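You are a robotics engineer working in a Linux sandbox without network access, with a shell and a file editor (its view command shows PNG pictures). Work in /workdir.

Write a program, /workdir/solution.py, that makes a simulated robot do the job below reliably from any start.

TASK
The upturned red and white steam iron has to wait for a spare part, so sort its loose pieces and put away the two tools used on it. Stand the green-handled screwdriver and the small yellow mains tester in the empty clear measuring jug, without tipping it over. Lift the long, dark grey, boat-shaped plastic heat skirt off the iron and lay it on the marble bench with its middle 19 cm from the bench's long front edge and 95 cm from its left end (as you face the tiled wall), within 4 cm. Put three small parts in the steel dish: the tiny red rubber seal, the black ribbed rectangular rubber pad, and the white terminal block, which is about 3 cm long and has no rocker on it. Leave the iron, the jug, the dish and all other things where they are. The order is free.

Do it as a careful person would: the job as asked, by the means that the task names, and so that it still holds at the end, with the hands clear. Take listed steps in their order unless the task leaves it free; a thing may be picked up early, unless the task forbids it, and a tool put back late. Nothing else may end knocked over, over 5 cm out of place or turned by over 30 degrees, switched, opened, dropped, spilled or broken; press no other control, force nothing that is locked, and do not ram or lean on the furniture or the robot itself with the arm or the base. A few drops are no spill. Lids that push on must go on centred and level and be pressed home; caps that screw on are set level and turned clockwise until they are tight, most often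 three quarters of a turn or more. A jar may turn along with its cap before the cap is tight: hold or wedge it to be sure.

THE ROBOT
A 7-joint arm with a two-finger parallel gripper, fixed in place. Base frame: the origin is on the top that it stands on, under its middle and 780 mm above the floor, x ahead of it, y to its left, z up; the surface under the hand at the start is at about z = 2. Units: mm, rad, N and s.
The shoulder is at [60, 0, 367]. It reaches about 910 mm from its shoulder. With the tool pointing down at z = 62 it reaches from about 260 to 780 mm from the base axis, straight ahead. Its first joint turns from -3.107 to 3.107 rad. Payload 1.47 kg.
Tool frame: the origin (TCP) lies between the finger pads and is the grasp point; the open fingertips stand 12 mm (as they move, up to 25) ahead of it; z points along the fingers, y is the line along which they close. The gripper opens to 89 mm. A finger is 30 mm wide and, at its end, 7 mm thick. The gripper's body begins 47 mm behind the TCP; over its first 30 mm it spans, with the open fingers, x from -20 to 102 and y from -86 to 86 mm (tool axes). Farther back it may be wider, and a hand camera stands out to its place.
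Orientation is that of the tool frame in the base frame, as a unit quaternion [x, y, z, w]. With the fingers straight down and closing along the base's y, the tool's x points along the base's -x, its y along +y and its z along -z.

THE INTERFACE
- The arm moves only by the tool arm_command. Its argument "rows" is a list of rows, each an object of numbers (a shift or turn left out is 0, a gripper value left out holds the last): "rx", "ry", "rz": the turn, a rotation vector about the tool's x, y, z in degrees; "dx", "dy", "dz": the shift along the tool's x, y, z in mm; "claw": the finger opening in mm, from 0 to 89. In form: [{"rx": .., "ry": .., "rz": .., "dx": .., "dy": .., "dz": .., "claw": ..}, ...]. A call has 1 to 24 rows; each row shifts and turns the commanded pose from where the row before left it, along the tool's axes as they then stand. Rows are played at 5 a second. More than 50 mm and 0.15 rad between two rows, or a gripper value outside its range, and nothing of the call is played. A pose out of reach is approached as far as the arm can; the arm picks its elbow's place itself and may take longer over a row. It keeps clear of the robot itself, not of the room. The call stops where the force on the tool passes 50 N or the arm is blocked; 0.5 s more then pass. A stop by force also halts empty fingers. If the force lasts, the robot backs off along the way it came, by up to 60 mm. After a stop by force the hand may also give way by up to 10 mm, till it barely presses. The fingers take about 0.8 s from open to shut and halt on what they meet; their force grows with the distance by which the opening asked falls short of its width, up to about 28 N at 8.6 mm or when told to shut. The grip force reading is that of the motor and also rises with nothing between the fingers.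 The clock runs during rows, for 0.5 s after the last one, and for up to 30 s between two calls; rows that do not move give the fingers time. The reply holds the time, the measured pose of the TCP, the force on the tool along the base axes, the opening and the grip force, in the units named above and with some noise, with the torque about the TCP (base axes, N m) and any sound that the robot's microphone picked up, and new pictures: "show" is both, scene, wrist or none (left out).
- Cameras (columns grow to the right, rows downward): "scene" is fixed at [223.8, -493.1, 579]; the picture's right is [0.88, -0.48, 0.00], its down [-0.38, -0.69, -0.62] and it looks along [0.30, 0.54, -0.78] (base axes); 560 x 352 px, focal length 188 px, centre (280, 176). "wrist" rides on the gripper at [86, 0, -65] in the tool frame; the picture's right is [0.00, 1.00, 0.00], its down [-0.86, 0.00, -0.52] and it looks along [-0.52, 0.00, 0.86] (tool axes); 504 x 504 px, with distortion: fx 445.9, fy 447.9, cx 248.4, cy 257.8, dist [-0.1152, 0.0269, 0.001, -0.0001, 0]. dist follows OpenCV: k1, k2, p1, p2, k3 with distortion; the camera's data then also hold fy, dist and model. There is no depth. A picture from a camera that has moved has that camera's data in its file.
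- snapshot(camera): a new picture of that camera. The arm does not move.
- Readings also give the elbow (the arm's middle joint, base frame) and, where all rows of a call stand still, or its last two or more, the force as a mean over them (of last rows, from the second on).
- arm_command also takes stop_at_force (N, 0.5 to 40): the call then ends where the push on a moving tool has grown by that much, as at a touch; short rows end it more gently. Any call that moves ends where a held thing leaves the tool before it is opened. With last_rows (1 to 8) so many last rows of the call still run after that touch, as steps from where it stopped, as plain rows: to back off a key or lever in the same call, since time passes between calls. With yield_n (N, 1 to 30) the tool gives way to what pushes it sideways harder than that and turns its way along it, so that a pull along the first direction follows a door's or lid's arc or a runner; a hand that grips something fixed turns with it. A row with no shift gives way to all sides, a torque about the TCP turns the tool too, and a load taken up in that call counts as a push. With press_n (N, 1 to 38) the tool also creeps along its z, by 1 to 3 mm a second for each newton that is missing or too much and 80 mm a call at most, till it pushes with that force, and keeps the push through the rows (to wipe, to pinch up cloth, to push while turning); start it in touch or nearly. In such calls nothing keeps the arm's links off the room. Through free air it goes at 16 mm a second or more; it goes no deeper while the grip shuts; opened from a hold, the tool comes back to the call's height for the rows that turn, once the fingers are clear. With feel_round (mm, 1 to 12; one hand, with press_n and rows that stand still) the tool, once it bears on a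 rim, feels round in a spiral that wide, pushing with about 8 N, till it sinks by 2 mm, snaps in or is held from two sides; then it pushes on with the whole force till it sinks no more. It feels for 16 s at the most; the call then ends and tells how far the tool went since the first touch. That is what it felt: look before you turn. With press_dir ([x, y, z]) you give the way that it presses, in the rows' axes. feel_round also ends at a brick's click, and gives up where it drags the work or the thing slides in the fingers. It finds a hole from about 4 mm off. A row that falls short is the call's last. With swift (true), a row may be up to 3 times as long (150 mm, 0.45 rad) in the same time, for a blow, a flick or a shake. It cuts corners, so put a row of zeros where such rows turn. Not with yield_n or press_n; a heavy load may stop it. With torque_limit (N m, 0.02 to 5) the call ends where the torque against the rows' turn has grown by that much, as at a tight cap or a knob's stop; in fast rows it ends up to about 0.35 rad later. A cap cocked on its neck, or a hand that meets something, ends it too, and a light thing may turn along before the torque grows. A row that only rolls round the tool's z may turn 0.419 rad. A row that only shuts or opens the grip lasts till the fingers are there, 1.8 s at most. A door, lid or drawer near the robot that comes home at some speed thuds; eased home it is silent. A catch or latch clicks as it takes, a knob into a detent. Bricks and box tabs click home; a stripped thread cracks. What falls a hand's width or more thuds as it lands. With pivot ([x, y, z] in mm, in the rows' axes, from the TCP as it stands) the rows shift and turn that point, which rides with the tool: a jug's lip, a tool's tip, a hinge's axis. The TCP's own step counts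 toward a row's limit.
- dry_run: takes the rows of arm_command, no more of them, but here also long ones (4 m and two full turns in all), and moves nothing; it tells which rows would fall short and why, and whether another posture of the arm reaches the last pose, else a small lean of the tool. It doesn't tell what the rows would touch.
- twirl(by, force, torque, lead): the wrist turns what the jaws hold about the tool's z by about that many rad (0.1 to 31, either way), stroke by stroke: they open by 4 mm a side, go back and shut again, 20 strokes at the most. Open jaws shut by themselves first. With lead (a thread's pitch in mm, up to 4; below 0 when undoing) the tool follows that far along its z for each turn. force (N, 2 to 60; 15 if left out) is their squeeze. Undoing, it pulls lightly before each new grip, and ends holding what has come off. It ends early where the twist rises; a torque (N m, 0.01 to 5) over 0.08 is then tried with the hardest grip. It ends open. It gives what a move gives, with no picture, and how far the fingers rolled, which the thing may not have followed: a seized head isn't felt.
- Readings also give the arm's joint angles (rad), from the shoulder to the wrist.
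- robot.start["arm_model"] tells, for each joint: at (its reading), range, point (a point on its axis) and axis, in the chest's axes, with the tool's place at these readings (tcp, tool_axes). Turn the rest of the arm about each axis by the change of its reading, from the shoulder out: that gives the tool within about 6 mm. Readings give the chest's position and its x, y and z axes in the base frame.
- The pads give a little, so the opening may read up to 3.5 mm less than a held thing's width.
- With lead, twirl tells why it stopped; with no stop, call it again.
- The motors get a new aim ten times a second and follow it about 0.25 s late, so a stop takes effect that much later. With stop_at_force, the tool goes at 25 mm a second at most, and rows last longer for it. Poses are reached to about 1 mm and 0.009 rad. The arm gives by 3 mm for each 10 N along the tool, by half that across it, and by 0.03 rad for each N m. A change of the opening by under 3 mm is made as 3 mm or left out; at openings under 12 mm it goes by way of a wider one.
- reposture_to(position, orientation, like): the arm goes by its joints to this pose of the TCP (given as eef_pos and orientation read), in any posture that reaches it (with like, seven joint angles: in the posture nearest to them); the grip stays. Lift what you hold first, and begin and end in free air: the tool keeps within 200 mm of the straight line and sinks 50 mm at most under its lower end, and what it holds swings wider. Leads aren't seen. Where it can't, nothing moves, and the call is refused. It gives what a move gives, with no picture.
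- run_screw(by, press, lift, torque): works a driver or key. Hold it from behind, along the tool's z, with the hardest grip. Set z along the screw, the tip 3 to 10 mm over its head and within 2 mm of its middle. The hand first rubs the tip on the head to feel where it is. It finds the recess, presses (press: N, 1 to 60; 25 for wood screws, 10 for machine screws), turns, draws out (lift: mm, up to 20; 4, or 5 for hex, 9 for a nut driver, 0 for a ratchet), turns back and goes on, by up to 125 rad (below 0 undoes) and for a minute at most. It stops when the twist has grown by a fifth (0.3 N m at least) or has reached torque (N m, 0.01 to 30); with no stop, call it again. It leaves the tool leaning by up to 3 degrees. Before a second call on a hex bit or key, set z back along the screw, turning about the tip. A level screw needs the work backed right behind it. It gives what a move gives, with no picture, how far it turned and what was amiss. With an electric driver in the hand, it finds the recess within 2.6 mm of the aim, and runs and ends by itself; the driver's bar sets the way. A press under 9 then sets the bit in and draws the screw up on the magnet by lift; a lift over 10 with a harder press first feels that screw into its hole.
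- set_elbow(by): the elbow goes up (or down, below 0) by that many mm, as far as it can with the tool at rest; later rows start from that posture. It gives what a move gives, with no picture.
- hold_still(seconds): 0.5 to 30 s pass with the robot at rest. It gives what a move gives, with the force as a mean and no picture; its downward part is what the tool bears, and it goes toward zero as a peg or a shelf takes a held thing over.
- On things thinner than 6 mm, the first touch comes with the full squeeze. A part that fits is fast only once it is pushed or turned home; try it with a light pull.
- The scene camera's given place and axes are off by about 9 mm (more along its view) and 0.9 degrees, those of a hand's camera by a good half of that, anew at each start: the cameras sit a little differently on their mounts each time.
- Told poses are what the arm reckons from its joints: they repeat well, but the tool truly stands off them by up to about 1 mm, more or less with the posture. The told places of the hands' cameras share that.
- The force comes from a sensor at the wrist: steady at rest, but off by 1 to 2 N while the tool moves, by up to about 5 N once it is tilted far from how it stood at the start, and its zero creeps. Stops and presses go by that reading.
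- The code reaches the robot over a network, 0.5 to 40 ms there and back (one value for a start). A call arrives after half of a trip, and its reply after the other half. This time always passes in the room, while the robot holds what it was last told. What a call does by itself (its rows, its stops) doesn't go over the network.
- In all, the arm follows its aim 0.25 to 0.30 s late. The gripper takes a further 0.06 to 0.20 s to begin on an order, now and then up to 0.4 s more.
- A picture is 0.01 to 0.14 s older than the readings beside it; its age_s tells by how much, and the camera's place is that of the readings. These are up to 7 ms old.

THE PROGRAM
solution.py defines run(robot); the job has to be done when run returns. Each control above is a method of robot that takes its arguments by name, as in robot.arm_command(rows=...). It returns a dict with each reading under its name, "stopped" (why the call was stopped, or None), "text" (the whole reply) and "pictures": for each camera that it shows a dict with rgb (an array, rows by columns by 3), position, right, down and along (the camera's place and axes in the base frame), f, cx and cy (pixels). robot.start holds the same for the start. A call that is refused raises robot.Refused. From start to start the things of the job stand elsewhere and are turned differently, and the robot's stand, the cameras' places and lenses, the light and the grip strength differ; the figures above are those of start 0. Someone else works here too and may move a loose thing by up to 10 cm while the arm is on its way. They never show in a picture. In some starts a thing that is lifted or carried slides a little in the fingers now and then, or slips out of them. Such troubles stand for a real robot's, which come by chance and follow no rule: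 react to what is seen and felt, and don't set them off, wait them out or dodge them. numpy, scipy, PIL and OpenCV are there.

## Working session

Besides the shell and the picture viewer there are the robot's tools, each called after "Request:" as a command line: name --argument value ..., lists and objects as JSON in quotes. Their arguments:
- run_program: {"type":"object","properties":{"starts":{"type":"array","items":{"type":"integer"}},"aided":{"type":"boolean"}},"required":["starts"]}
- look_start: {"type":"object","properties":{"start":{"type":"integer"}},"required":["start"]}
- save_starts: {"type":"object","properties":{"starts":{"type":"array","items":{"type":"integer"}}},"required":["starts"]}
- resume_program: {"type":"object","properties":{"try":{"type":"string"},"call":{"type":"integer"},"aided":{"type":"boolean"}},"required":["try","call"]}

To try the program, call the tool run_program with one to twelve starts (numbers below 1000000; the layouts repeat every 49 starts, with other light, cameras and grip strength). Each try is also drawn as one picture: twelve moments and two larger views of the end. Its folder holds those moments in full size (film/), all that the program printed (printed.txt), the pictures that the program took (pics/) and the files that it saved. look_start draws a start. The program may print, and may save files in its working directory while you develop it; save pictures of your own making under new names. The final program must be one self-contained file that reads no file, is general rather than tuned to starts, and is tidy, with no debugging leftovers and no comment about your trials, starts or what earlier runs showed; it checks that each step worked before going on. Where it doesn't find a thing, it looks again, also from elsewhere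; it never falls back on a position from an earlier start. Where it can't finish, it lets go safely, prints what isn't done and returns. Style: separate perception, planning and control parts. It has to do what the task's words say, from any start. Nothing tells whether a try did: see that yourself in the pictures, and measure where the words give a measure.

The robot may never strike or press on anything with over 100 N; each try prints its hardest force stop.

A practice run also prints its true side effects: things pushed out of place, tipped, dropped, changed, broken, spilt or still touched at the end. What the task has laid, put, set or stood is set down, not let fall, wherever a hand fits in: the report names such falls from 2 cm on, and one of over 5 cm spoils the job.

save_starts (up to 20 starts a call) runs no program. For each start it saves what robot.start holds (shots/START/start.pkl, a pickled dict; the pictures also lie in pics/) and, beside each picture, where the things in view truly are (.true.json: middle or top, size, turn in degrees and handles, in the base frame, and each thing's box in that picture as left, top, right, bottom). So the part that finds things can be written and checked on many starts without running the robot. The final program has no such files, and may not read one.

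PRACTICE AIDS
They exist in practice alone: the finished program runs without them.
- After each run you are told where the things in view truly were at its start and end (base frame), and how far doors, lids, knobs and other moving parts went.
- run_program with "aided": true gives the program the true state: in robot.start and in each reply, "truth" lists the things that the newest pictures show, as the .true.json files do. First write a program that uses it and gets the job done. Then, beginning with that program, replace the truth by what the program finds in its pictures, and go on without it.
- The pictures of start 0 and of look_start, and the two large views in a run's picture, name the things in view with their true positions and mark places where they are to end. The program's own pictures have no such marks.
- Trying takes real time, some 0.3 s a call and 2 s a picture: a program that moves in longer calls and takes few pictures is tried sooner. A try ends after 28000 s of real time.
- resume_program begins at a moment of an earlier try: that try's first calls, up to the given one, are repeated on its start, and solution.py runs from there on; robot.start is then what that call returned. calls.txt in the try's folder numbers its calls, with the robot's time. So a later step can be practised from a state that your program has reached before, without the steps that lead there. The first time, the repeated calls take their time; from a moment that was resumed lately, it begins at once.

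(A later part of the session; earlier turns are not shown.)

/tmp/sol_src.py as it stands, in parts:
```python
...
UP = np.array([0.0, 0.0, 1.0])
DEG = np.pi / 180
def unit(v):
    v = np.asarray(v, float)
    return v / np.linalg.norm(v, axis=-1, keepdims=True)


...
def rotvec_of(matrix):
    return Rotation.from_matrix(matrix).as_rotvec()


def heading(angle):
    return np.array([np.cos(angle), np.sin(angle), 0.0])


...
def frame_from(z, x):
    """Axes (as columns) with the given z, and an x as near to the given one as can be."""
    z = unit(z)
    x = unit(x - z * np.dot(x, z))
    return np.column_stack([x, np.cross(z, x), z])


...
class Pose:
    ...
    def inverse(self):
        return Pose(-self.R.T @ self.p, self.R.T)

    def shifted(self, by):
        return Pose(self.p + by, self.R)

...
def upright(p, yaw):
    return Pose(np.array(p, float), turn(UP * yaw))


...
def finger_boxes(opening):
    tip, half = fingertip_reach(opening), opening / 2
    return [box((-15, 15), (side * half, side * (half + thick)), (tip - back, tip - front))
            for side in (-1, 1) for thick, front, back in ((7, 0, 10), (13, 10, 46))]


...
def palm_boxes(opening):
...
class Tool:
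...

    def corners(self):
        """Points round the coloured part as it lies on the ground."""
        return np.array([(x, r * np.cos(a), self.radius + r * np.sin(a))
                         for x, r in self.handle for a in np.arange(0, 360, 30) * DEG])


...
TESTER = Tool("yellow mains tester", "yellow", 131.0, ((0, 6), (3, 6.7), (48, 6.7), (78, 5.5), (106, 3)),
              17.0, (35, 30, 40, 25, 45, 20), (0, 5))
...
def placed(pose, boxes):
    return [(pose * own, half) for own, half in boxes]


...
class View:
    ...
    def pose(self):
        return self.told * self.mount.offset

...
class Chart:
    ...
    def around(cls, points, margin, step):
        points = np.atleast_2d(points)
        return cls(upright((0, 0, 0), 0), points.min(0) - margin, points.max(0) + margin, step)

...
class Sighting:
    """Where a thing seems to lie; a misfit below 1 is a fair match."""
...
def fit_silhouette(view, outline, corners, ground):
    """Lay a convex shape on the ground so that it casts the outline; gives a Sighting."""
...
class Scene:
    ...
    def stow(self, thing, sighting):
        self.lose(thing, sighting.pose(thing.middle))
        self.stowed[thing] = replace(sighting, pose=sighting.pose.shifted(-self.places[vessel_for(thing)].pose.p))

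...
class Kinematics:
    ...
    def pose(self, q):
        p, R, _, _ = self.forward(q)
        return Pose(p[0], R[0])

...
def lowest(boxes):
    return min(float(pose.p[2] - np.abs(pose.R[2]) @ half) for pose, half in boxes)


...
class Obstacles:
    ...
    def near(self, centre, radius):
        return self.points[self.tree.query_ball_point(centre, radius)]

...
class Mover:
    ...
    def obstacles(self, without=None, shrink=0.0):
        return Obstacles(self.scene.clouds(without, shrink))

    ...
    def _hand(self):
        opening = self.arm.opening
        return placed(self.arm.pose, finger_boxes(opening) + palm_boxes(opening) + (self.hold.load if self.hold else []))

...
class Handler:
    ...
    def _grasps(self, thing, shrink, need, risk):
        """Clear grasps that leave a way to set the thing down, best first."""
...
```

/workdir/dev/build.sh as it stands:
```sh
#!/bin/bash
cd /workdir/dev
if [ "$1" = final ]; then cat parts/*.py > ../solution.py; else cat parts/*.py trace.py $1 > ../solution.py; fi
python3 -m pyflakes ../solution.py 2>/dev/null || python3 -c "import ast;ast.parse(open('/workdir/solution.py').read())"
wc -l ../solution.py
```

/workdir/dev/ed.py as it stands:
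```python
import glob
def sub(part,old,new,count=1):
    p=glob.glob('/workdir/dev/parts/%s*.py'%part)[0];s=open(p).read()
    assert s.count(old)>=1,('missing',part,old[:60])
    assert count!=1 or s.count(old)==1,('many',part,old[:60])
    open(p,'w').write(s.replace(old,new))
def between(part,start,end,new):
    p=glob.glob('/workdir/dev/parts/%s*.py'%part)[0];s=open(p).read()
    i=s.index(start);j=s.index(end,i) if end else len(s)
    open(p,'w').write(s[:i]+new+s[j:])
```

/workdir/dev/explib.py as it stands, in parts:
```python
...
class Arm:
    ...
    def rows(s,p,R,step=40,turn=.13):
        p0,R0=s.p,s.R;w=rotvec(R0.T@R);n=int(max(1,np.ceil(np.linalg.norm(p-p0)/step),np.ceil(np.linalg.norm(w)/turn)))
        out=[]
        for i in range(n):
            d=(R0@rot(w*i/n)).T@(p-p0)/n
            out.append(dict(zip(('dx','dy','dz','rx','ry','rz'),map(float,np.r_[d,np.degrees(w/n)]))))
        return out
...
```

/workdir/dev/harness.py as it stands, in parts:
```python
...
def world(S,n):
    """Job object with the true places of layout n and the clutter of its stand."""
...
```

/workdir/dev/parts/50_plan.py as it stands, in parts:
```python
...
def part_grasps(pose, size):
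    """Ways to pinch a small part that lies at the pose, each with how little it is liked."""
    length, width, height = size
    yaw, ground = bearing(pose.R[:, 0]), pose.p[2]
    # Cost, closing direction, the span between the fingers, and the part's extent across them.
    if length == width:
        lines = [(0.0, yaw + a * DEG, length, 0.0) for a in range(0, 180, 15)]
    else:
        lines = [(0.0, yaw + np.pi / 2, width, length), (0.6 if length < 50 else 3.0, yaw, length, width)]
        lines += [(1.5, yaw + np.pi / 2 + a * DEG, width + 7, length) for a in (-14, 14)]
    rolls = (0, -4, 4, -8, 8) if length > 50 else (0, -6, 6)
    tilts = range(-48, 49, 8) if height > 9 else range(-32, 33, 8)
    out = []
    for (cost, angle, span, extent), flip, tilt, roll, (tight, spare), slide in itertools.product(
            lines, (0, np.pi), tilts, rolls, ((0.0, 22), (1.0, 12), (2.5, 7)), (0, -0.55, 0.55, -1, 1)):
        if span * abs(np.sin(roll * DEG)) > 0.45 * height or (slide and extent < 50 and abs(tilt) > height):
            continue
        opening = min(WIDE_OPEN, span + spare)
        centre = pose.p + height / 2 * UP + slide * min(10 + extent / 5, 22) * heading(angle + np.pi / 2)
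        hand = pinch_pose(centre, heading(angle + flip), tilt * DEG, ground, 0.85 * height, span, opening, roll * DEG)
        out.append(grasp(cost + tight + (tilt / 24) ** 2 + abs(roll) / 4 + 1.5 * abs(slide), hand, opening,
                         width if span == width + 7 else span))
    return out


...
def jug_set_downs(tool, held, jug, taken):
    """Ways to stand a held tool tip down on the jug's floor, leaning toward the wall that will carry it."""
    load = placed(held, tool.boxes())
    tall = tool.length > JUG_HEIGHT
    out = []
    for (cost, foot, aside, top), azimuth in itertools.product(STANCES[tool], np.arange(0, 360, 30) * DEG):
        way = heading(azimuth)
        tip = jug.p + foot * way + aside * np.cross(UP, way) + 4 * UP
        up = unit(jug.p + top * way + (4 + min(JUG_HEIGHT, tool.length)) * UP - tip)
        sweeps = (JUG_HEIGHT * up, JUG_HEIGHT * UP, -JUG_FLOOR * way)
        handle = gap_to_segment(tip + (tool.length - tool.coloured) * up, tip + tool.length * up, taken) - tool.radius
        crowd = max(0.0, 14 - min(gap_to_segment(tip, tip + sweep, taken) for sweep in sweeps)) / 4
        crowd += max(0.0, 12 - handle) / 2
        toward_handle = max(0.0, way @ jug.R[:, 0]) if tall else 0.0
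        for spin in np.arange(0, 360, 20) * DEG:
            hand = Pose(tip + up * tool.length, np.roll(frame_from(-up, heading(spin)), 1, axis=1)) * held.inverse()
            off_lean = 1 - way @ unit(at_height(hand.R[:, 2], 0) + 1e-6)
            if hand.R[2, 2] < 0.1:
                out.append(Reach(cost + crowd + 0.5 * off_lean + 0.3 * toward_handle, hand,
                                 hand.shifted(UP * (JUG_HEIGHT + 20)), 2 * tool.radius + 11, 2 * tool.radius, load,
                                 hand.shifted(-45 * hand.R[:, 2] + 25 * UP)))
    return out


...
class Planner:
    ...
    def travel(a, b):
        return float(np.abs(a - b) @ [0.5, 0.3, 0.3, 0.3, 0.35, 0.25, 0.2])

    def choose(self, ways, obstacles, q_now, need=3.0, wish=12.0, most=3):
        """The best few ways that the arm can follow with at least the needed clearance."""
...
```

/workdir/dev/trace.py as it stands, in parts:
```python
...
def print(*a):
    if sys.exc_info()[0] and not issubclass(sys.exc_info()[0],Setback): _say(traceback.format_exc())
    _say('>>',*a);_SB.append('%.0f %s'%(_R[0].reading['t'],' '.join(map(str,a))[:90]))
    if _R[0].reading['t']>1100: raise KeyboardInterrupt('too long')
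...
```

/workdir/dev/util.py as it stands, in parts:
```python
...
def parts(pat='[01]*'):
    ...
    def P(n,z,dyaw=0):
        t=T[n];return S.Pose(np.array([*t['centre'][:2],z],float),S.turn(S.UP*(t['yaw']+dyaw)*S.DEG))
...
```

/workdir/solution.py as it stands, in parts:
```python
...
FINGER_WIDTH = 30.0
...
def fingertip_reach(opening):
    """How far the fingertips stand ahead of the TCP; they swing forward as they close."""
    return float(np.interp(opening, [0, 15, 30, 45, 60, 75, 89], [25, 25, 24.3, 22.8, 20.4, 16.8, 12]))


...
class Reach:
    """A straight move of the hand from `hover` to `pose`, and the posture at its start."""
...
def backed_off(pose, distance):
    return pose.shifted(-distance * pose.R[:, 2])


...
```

```bash
cd /workdir/dev; cat parts/10_camera.py; sed -n '1,/^class Bench/p' parts/20_bench.py
```

```text
# ======================================================================================
# Perception: cameras
# ======================================================================================

OUT_OF_VIEW = -1e4


class Mount:
    """How the hand camera truly sits, found from features matched between its pictures."""

    SPREAD = np.array([4.0] * 3 + [0.007] * 3)

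    def __init__(self):
        self.error = np.zeros(6)
        self.offset = Pose(np.zeros(3), np.eye(3))
        self.seen = []
        self.matches = []
        self.sift = cv2.SIFT_create(900, contrastThreshold=0.02)

    def learn(self, view):
        grey = cv2.cvtColor(view.rgb, cv2.COLOR_RGB2GRAY)
        keys, words = self.sift.detectAndCompute(grey, view.inner.astype(np.uint8))
        if len(keys) < 20:
            return
        rays = view.own_rays([k.pt for k in keys])
        known = len(self.matches)
        for other, other_rays, other_words in self.seen:
            if np.linalg.norm(view.told.p - other.p) < 30:
                continue
            pairs = [(a.queryIdx, a.trainIdx)
                     for a, b in cv2.BFMatcher().knnMatch(words, other_words, k=2)
                     if a.distance < 0.75 * b.distance]
            if len(pairs) >= 8:
                i, j = np.array(pairs).T
                step = view.told.inverse() * other
                miss = self._ray_miss(self.offset, step.p, step.R, rays[i], other_rays[j])
                good = np.flatnonzero(np.abs(miss) < 0.027)[:80]
                if len(good) >= 8:
                    self.matches += [(step.p, step.R, rays[i[k]], other_rays[j[k]], 8 / (8 + len(good))) for k in good]
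        self.seen.append((view.told, rays, words))
        if len(self.matches) > known:
            self._solve(view.K[0, 0])

    @staticmethod
    def _ray_miss(offset, shift, rotation, first, second):
        """By what angle matched rays fail to meet, where the told camera has moved so between them."""
        u, v = first @ offset.R.T, (rotation @ (second @ offset.R.T)[..., None])[..., 0]
        base = unit(shift + rotation @ offset.p - offset.p)
        bu, bv = np.cross(base, u), np.cross(base, v)
        return (bu * v).sum(1) / np.sqrt((bu ** 2 + bv ** 2).sum(1))

    def _solve(self, focal):
        *matches, weight = (np.array(column) for column in zip(*self.matches))

        def offset(x):
            return Pose(x[:3] * self.SPREAD[:3], turn(x[3:] * self.SPREAD[3:]))

        def residuals(x, scale):
            miss = focal * self._ray_miss(offset(x), *matches) / scale
            return np.concatenate([x, 2 * scale * np.sign(miss) * np.sqrt(weight * np.log1p(miss ** 2))])

        for scale in (4.0, 1.0):
            self.error = optimize.least_squares(residuals, self.error, args=(scale,), max_nfev=15).x
        self.offset = offset(self.error)


class View:
    """One picture of the hand camera, with its camera model."""

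    def __init__(self, picture, mount, opening):
        self.rgb = np.ascontiguousarray(picture["rgb"])
        axes = np.column_stack([picture["right"], picture["down"], picture["along"]])
        self.told = Pose(np.array(picture["position"], float), Rotation.from_matrix(axes).as_matrix())
        self.K = np.array([[picture["f"], 0, picture["cx"]],
                           [0, picture.get("fy", picture["f"]), picture["cy"]], [0, 0, 1.0]])
        self.dist = np.array(picture.get("dist", np.zeros(5)), float)
        self.mount = mount
        self.edge_fields = {}
        self.clear = ~self._robot_mask(opening)

    def _robot_mask(self, opening):
        """Where the fingers and the robot's stand hide the bench."""
        tip = fingertip_reach(opening) + 4
        fingers = [[(x, side * (opening / 2 + y), z) for x in (-20, 20)
                    for y, z in ((-5, tip), (12, tip), (19, tip - 14), (-5, -25), (45, -25))] for side in (-1, 1)]
        outlines = [self._pixels(HAND_CAMERA.inverse()(finger), limit=np.inf) for finger in fingers]
        return self.covered_by(outlines + [self.project(BASE_PLATE), self.project(COLUMN)])

    def covered_by(self, outlines):
        """A mask of the convex hulls of these sets of pixels."""
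        mask = np.zeros(self.rgb.shape[:2], np.uint8)
        for pixels in outlines:
            pixels = pixels[pixels[:, 0] > OUT_OF_VIEW]
            if len(pixels) > 2:
                cv2.fillConvexPoly(mask, cv2.convexHull(pixels.round().astype(np.int32)), 1)
        return mask > 0

    @property
    def pose(self):
        return self.told * self.mount.offset

    @cached_property
    def smooth(self):
        return cv2.GaussianBlur(self.rgb.astype(np.float32), (0, 0), 0.9)

    @cached_property
    def light(self):
        return self.smooth.mean(2)

    @cached_property
    def inner(self):
        """The clear part of the picture, less a small border."""
        return ndimage.binary_erosion(self.clear, iterations=3)

    def _pixels(self, local, limit=1.2):
        depth = np.maximum(local[..., 2], 1e-3)
        x, y = local[..., 0] / depth, local[..., 1] / depth
        r2 = x * x + y * y
        k1, k2, p1, p2, _ = self.dist
        near = np.minimum(r2, 1.2)
        bend = 1 + near * (k1 + near * k2)
        u = self.K[0, 0] * (x * bend + 2 * p1 * x * y + p2 * (r2 + 2 * x * x)) + self.K[0, 2]
        v = self.K[1, 1] * (y * bend + 2 * p2 * x * y + p1 * (r2 + 2 * y * y)) + self.K[1, 2]
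        lost = (local[..., 2] < 1) | (r2 > limit)
        return np.where(lost[..., None], OUT_OF_VIEW, np.stack([u, v], -1))

    def project(self, points):
        return self._pixels(self.pose.inverse()(points))

    def contains(self, pixels):
        rows, cols = self.inner.shape
        return self.inner[np.clip(pixels[..., 1], 0, rows - 1).astype(int),
                          np.clip(pixels[..., 0], 0, cols - 1).astype(int)]

    def shows(self, points):
        """Which of the points lie in the picture and not behind the robot."""
        return self.contains(self.project(points))

    def own_rays(self, pixels):
        pixels = np.asarray(pixels, np.float64).reshape(-1, 1, 2)
        flat = cv2.undistortPoints(pixels, self.K, self.dist).reshape(-1, 2)
        return unit(np.column_stack([flat, np.ones(len(flat))]))

    def rays(self, pixels):
        return self.own_rays(pixels) @ self.pose.R.T

    def on_plane(self, pixels, z):
        """Where the pixels' rays meet the level plane at height z."""
        rays, eye = self.rays(pixels), self.pose.p
        return eye + rays * ((z - eye[2]) / np.minimum(rays[:, 2:], -1e-3))

    def sample(self, image, points):
        return read_at(image, self.project(points))

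    def grain(self, point):
        """The size of a pixel at the point, in mm."""
        return float(np.linalg.norm(point - self.pose.p)) / self.K[0, 0]


def read_at(image, pixels):
    pixels = pixels.astype(np.float32)
    flat = pixels.ndim == 2
    values = cv2.remap(image, pixels[None] if flat else pixels, None, cv2.INTER_LINEAR,
                       borderMode=cv2.BORDER_REPLICATE)
    return values[0] if flat else values


class Chart:
    """A level grid of points along the axes of a frame, to redraw pictures as seen from above."""

    def __init__(self, frame, low, high, step):
        self.frame, self.low, self.step = frame, np.array(low[:2], float), step
        x, y = np.meshgrid(np.arange(low[0], high[0], step), np.arange(low[1], high[1], step))
        self.ground = frame(np.dstack([x, y, np.zeros_like(x)]))
        self.shape = x.shape

    @classmethod
    def around(cls, points, margin, step):
        points = np.atleast_2d(points)
        return cls(upright((0, 0, 0), 0), points.min(0) - margin, points.max(0) + margin, step)

    def at(self, z):
        return self.ground + z * UP

    def cells(self, points):
        return (self.frame.inverse()(points)[..., :2] - self.low) / self.step


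def meeting_point(eyes, rays):
    """The point nearest to all rays, and the most by which it misses one."""
    across = [np.eye(3) - np.outer(r, r) for r in rays]
    point = np.linalg.lstsq(sum(across), sum(a @ e for a, e in zip(across, eyes)), rcond=None)[0]
    return point, max(np.linalg.norm(a @ (point - e)) for a, e in zip(across, eyes))


# ======================================================================================
# Perception: the bench, the mat and the clutter on it
# ======================================================================================

def mat_coloured(view):
    """Where the picture is as dark as the navy mat, and not much warmer."""
    red, _, blue = np.moveaxis(view.smooth, 2, 0)
    dark = view.light < 74
    warmth = np.clip(red[dark & view.clear].sum() / (blue[dark & view.clear].sum() + 1), 0.72, 0.94)
    return (dark & (red < 1.3 * warmth * blue + 6)).astype(np.float32)


def marble_borders(view, beyond):
    """Points of the bench's plane where the marble ends at the "floor" or the "mat", and the ways into the marble."""
    blue = cv2.GaussianBlur(view.smooth[..., 2], (0, 0), 1.5)
    edges = (cv2.Canny(blue.astype(np.uint8), 10, 22, L2gradient=True) > 0) & view.inner
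    rows, cols = np.nonzero(edges)
    pixels = np.column_stack([cols, rows])[::2].astype(float)
    if len(pixels) < 10:
        return np.empty((0, 3)), np.empty((0, 3))
    slope = unit(np.column_stack([read_at(g, pixels) for g in np.gradient(blue)[::-1]]) + 1e-9)
    points = view.on_plane(pixels, 0)
    inward = np.cross(unit(view.on_plane(pixels + slope[:, ::-1] * [1, -1], 0) - points), UP)
    inward *= np.sign(((view.on_plane(pixels + slope, 0) - points) * inward).sum(1))[:, None]

    def across(image, *steps):
        return np.array([view.sample(image, points + step * inward) for step in steps])

    inner, outer = across(blue, 9, 18, 32), across(blue, -9, -18, -32)
    plain = (inner.min(0) > np.maximum(70, 0.82 * inner.max(0))) & (
        np.abs(np.median(across(blue, 45, 58, 70), 0) - inner.mean(0)) < 0.15 * inner.mean(0))
    if beyond == "mat":
        ends = (across(mat_coloured(view), -9, -18, -32).min(0) > 0.5) & (outer.max(0) < 0.6 * inner.min(0))
    else:
        ends = (inner.min(0) > 1.05 * outer.max(0)) & (np.median(outer, 0) > 0.33 * inner.mean(0))
    good = (plain & ends & view.shows(points + 18 * inward) & view.shows(points - 18 * inward)
            & (np.linalg.norm(points - view.pose.p, axis=1) < 1200))
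    return points[good], inward[good]


def longest_border(points, inward):
    """A frame on the straight border with the most points, with its y into the marble. Or None."""
    best, most = None, 40
    for seed in range(0, len(points), max(1, len(points) // 150)):
        centre, normal = points[seed], inward[seed]
        for slack in (16, 10, 7):
            near = (np.abs((points - centre) @ normal) < slack) & (inward @ normal > 0.98)
            if near.sum() < 20:
                break
            centre = points[near].mean(0)
            across = np.cross(np.linalg.svd(points[near] - centre, full_matrices=False)[2][0], UP)
            normal = across * np.sign(across @ normal)
        else:
            if near.sum() > most and np.ptp(points[near] @ np.cross(normal, UP)) > 300:
                best, most = upright(normal * (centre @ normal), bearing(normal) - np.pi / 2), near.sum()
    return best


def find_front_edge(views):
    """A frame on the bench's front edge (x to the right, y toward the wall) and the width of bare marble. Or None.

    The mat lies squared with the bench, so the edge is the border that faces the mat's across the marble.
    """
    def borders(beyond):
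        return [np.vstack(column) for column in zip(*(marble_borders(view, beyond) for view in views))]

    mat = longest_border(*borders("mat")) if views else None
    if mat is None:
        return None
    points, inward = borders("floor")
    facing = (inward @ mat.R[:, 1] < -0.97) & (mat.inverse()(points)[:, 1] > 100)
    edge = longest_border(points[facing], inward[facing])
    if edge is None or edge.R[:, 1] @ mat.R[:, 1] > -np.cos(2.5 * DEG):
        return None
    return edge, float(edge.inverse()(mat([-500, 0, 0]))[1])


def find_left_end(view, edge):
    """How far along the front edge's frame the marble begins, or None if the view doesn't show its corner."""
    points, inward = marble_borders(view, "floor")
    points, inward = edge.inverse()(points), inward @ edge.R
    front = points[(inward[:, 1] > 0.95) & (np.abs(points[:, 1]) < 25), 0]
    end = points[(inward[:, 0] > 0.95) & (points[:, 1] > 0) & (points[:, 1] < 260)]
    if len(end) < 12 or len(front) < 12:
        return None
    support = np.abs(end[:, :1] - end[:, 0]) < 7
    line = end[support[support.sum(1).argmax()]]
    x = float(np.median(line[:, 0]))
    meets_front = line[:, 1].min() < 70 and np.sum(front < x - 30) < 6 and np.sum((front > x) & (front < x + 150)) > 5
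    return x if len(line) >= 12 and meets_front else None


def find_mat_start(edge, bare, views):
    """How far along the front edge's frame the mat begins."""
    chart = Chart(edge, (-200, bare + 10), (700, bare + 220), 4.0)
    ground = chart.at(MAT_TOP)
    seen = sum(view.shows(ground) for view in views).sum(0)
    dark = sum(view.sample(mat_coloured(view), ground) * view.shows(ground) for view in views).sum(0)
    return chart.low[0] + chart.step * ndimage.binary_opening(dark > 0.6 * seen + 3, iterations=3).argmax()


class Bench:
```

```bash
cd /workdir/dev; awk 'length>120{print FILENAME":"FNR": "$0}' parts/*.py
```

```text
parts/05_models.py:124: SEAL = Part("red rubber seal", "red", (13.4, 13.4, 7.0), ((13.4, 7.0, 13.4),), profile=((6.5, 0), (7, 2), (7, 4), (5, 7)))
parts/30_things.py:104:             found += [replace(fit_silhouette(view, hull, corners, ground), size=size) for size, corners in shapes.items()]
parts/30_things.py:268: SKIRT_EDGES = Outline([np.vstack([SKIRT_OUTLINE, SKIRT_OUTLINE[:1]])] + [arc(*r) for r in SKIRT_RINGS], range(0, 360, 4))
parts/35_scene.py:247:         self.stow(tool, Sighting(Pose(handle + up * (tool.length - from_tip), np.roll(frame_from(-up, UP), 1, axis=1)), 1.0))
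parts/50_plan.py:245:     for (cost, lean), roll in itertools.product(((0, 6), (0.3, 15), (0.5, -6), (1.2, 24), (1.5, -16), (2.5, 33), (4, 42)),
parts/60_control.py:22:         return Pose(np.array(self.reading["eef_pos"], float), Rotation.from_quat(self.reading["orientation"]).as_matrix())
parts/60_control.py:41:             rows.append(dict(zip(("dx", "dy", "dz", "rx", "ry", "rz"), map(float, [*step.p, *rotvec_of(step.R) / DEG]))))
parts/70_job.py:55:         return placed(self.arm.pose, finger_boxes(opening) + palm_boxes(opening) + (self.hold.load if self.hold else []))
parts/70_job.py:132:             self.mover.travel(self.mover.planner.choose(ways, obstacles, self.arm.q, need=20, wish=40, most=4), obstacles)
parts/70_job.py:422:                 way = replace(way, pose=here.shifted(-UP * lowest(placed(here, mover.hold.load))), hover=here, away=here)
```

```bash
cd /workdir/dev; python - <<'EOF'
from ed import *
sub('05','''((13.4, 7.0, 13.4),), profile=''','''((13.4, 7.0, 13.4),),
            profile=''')
sub('30','''            found += [replace(fit_silhouette(view, hull, corners, ground), size=size) for size, corners in shapes.items()]''',
'''            found += [replace(fit_silhouette(view, hull, shape, ground), size=size) for size, shape in shapes.items()]''')
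sub('30','''SKIRT_RINGS], range(0, 360, 4))''','''SKIRT_RINGS],
                      range(0, 360, 4))''')
sub('35','''        self.stow(tool, Sighting(Pose(handle + up * (tool.length - from_tip), np.roll(frame_from(-up, UP), 1, axis=1)), 1.0))''',
'''        self.stow(tool, Sighting(tool.standing(handle - from_tip * up, up, UP), 1.0))''')
sub('05','''    def corners(self):
        """Points round''','''    def standing(self, tip, up, facing):
        """Its pose on its tip, with the handle toward `up` and its own y toward `facing`."""
        return Pose(tip + self.length * up, np.roll(frame_from(-up, facing), 1, axis=1))

    def corners(self):
        """Points round''')
sub('50','''Pose(tip + up * tool.length, np.roll(frame_from(-up, heading(spin)), 1, axis=1)) * held.inverse()''','''tool.standing(tip, up, heading(spin)) * held.inverse()''')
sub('50','''    out = []
    for (cost, lean), roll in itertools.product(((0, 6), (0.3, 15), (0.5, -6), (1.2, 24), (1.5, -16), (2.5, 33), (4, 42)),
                                                range(-180, 180, 30)):
''','''    leans = ((0, 6), (0.3, 15), (0.5, -6), (1.2, 24), (1.5, -16), (2.5, 33), (4, 42))
    out = []
    for (cost, lean), roll in itertools.product(leans, range(-180, 180, 30)):
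''')
sub('60','''        return Pose(np.array(self.reading["eef_pos"], float), Rotation.from_quat(self.reading["orientation"]).as_matrix())''',
'''        axes = Rotation.from_quat(self.reading["orientation"]).as_matrix()
        return Pose(np.array(self.reading["eef_pos"], float), axes)''')
sub('60','''            rows.append(dict(zip(("dx", "dy", "dz", "rx", "ry", "rz"), map(float, [*step.p, *rotvec_of(step.R) / DEG]))))''',
'''            values = np.r_[step.p, rotvec_of(step.R) / DEG].tolist()
            rows.append(dict(zip(("dx", "dy", "dz", "rx", "ry", "rz"), values)))''')
sub('70','''        opening = self.arm.opening
        return placed(self.arm.pose, finger_boxes(opening) + palm_boxes(opening) + (self.hold.load if self.hold else []))''',
'''        opening, load = self.arm.opening, self.hold.load if self.hold else []
        return placed(self.arm.pose, finger_boxes(opening) + palm_boxes(opening) + load)''')
sub('70','''        try:
            self.mover.travel(self.mover.planner.choose(ways, obstacles, self.arm.q, need=20, wish=40, most=4), obstacles)''',
'''        choices = self.mover.planner.choose(ways, obstacles, self.arm.q, need=20, wish=40, most=4)
        try:
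            self.mover.travel(choices, obstacles)''')
sub('70','''                way = replace(way, pose=here.shifted(-UP * lowest(placed(here, mover.hold.load))), hover=here, away=here)''',
'''                below = here.shifted(-UP * lowest(placed(here, mover.hold.load)))
                way = replace(way, pose=below, hover=here, away=here)''')
EOF
awk 'length>120{print FILENAME":"FNR": "$0}' parts/*.py; python - <<'EOF'
import numpy as np,sys
from util import *
S=parts('[0-7]*');up=S.unit([.2,.1,1]);P=S.TESTER.standing(np.zeros(3),up,S.UP);print(P.R.round(2),np.linalg.det(P.R),P([131,0,0]).round(1))
EOF
awk '$1>=75 && $1<=240' ../runs/036_start502/trace.txt | grep -v "grasps\|in dish" | cut -c1-130
```

```text
[[-0.2  -0.87 -0.45]
 [-0.1  -0.44  0.89]
 [-0.98  0.22  0.  ]] 0.9999999999999998 [-0. -0. -0.]
   75   holds w 33.1 
   79   follow #15: (561 -19 2) 0° m0.07 ERR (1 1) 
   84   down p(582 -19 42) z(-0 0 -100) x(-0 -100 -0) c0.5 q(-2 32 -0 116 0 32 88) short -0.9 
   91 sight steel dish #16 x1: (559 -19 2) 0° m0.03 ERR (-1 1) 
   93 sight white #17 x1: (595 87 2) 11° m0.19 ERR (-0 2) 
  100   follow #18: (595 87 2) 8° m0.46 ERR (-0 2) 
  107   down p(597 83 38) z(0 0 -100) x(60 -80 0) c10.0 q(9 34 -0 111 -0 35 59) short 0.5 
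  111   slid True 
  116 sight white #19 x1: (611 68 2) 11° m0.21 ERR (-0 1) 
  124   follow #20: (610 68 2) 9° m0.38 ERR (-1 1) 
  130   down p(610 68 38) z(0 0 -100) x(85 -52 0) c7.1 q(7 36 -0 108 -0 36 37) short 0.2 
  134   slid True 
  138 sight white #21 x1: (586 84 2) 10° m0.26 ERR (-1 2) 
  145   follow #22: (586 84 2) 8° m0.53 ERR (-1 2) 
  151   down p(595 76 38) z(0 0 -100) x(74 -68 0) c8.3 q(8 34 -0 112 -0 35 48) short 0.1 
  154   slid True 
  159 sight white #23 x1: (599 74 2) 9° m0.26 ERR (0 1) 
  165   follow #24: (599 74 2) 8° m0.44 ERR (-0 1) 
  171   down p(599 74 38) z(0 0 -100) x(76 -65 0) c8.2 q(8 34 -0 111 -0 35 48) short 0.3 
  176   slid True 
  180 sight white #25 x1: (621 58 2) 9° m0.26 ERR (1 2) 
  192   follow #26: (619 57 2) -172° m0.42 ERR (-1 1) 
  196   down p(622 56 30) z(-17 4 -98) x(91 39 -14) c8.6 q(5 44 -0 89 4 57 -22) short 24.2 
  197 >> the fingers met something over the white terminal block
  203 sight white #27 x1: (619 58 2) 9° m0.28 ERR (-1 2) 
  208   follow #28: (621 56 2) 14° m0.93 ERR (1 0) 
  214   down p(621 56 38) z(0 0 -100) x(-91 42 0) c7.4 q(6 37 -0 106 0 37 -144) short -0.3 
  218   slid True 
  223 sight white #29 x1: (643 48 2) 12° m0.28 ERR (-0 2) 
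  231   follow #30: (642 47 2) -168° m0.15 ERR (-1 1) 
  236   down p(642 45 28) z(-2 10 -99) x(98 21 -0) c5.3 q(3 40 -1 98 10 43 -17) short 0.6 
  239   holds w 17.6 [5s]
```

```bash
cd /workdir/dev; export OMP_NUM_THREADS=1; cat > t53.py <<'EOF'
import sys;from harness import *
S=parts('[0-7]*');far=float(sys.argv[1])
old=S.part_drags
def drags(pose,size,ob):
    ws=old(pose,size,ob);top=pose.p;around=ob.near(pose.p,140);around=np.vstack([around[around[:,2]<50],top+999])
    for w in ws:
        d=S.unit(w.away.p-w.pose.p);w.cost+=far*max(0,50-np.hypot(*(around-top-45*d).T[:2]).min())
    return ws
j,k=world(S,12);sc=j.scene;H=j.handler;sc.places.pop(S.PAD)
for part,p0,yaw in ((S.BLOCK,(595,85),11),(S.BLOCK,(586,84),10),(S.BLOCK,(611,68),60),(S.BLOCK,(575,80),100),(S.SEAL,(600,80),0),(S.BLOCK,(640,78),11),(S.SEAL,(800,30),0),(S.BLOCK,(820,10),30),(S.BLOCK,(470,20),30)):
    keep=sc.places[part];sc.places[part]=S.Sighting(S.upright((*p0,2),yaw*S.DEG),.3,part.size);path=[p0]
    for n in range(6):
        if H._grasps(part,0,4.0,0.3): break
        pl=sc.places[part];ws=drags(pl.pose,pl.size,j.mover.obstacles(part))
        ch=H.planner.choose(ws,j.mover.obstacles(part),j.mover.arm.q,2.0) or H.planner.choose(ws,j.mover.obstacles(part,4),j.mover.arm.q,0.5)
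        if not ch: path.append('none');break
        sc.places[part]=S.replace(pl,pose=pl.pose.shifted(0.68*(ch[0].away.p-ch[0].pose.p)));path.append(tuple(sc.places[part].pose.p[:2].round().astype(int).tolist()))
    print(part.colour,path,flush=True);sc.places[part]=keep
EOF
(python t53.py 0 > /tmp/a.txt 2>&1 & python t53.py 0.17 > /tmp/b.txt 2>&1; wait); cat /tmp/a.txt; echo; cat /tmp/b.txt
```

```text
white [(595, 85), (602, 76), (618, 57), (639, 45)]
white [(586, 84), (605, 68), (584, 81), (605, 68), (584, 81), (605, 68), (584, 81)]
white [(611, 68)]
white [(575, 80), (598, 72)]
red [(600, 80), 'none']
white [(640, 78)]
red [(800, 30)]
white [(820, 10)]
white [(470, 20)]

white [(595, 85), (602, 76), (618, 57), (641, 49)]
white [(586, 84), (605, 68), (626, 56), (649, 48)]
white [(611, 68)]
white [(575, 80), (598, 72)]
red [(600, 80), 'none']
white [(640, 78)]
red [(800, 30)]
white [(820, 10)]
white [(470, 20)]
```

```bash
cd /workdir/dev; export OMP_NUM_THREADS=1; python - <<'EOF'
from ed import *
between('50','''    top, around = pose.p + size[2] * UP, obstacles.near(pose.p, 120)''','''    return out''','''    top, around = pose.p + size[2] * UP, obstacles.near(pose.p, 140)
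    around = spatial.cKDTree(np.vstack([around[around[:, 2] < 50], top + 999])[:, :2])
    out = []
    for azimuth, beyond in itertools.product(np.arange(0, 360, 10) * DEG, (15, 11, 7, 3, 0)):
        way, stroke = heading(azimuth), min(2 * beyond + size[1], 36)
        midway, end, farther = around.query([(top + ahead * way)[:2] for ahead in (0.3 * stroke, 0.6 * stroke, 45)])[0]
        cramped = max(0.0, 42 - midway, 45 - end) / 3 + max(0.0, 50 - farther) / 6
        for side in (1, -1):
            hand = Pose(top + (FINGER_WIDTH / 2 - beyond) * way + fingertip_reach(0) * UP, frame_from(-UP, side * way))
            out.append(Reach(cramped + (15 - beyond) / 8, hand, backed_off(hand, 60), 0.0,
                             away=hand.shifted(stroke * way)))
''')
EOF
python t53.py 0; ./build.sh final; awk 'length>120' ../solution.py | wc -l; cp ../solution.py /workdir/dev/final_v1.py
```

```text
white [(595, 85), (602, 76), (618, 57), (641, 49)]
white [(586, 84), (605, 68), (626, 56), (649, 48)]
white [(611, 68)]
white [(575, 80), (598, 72)]
red [(600, 80), 'none']
white [(640, 78)]
red [(800, 30)]
white [(820, 10)]
white [(470, 20)]
2298 ../solution.py
0
```

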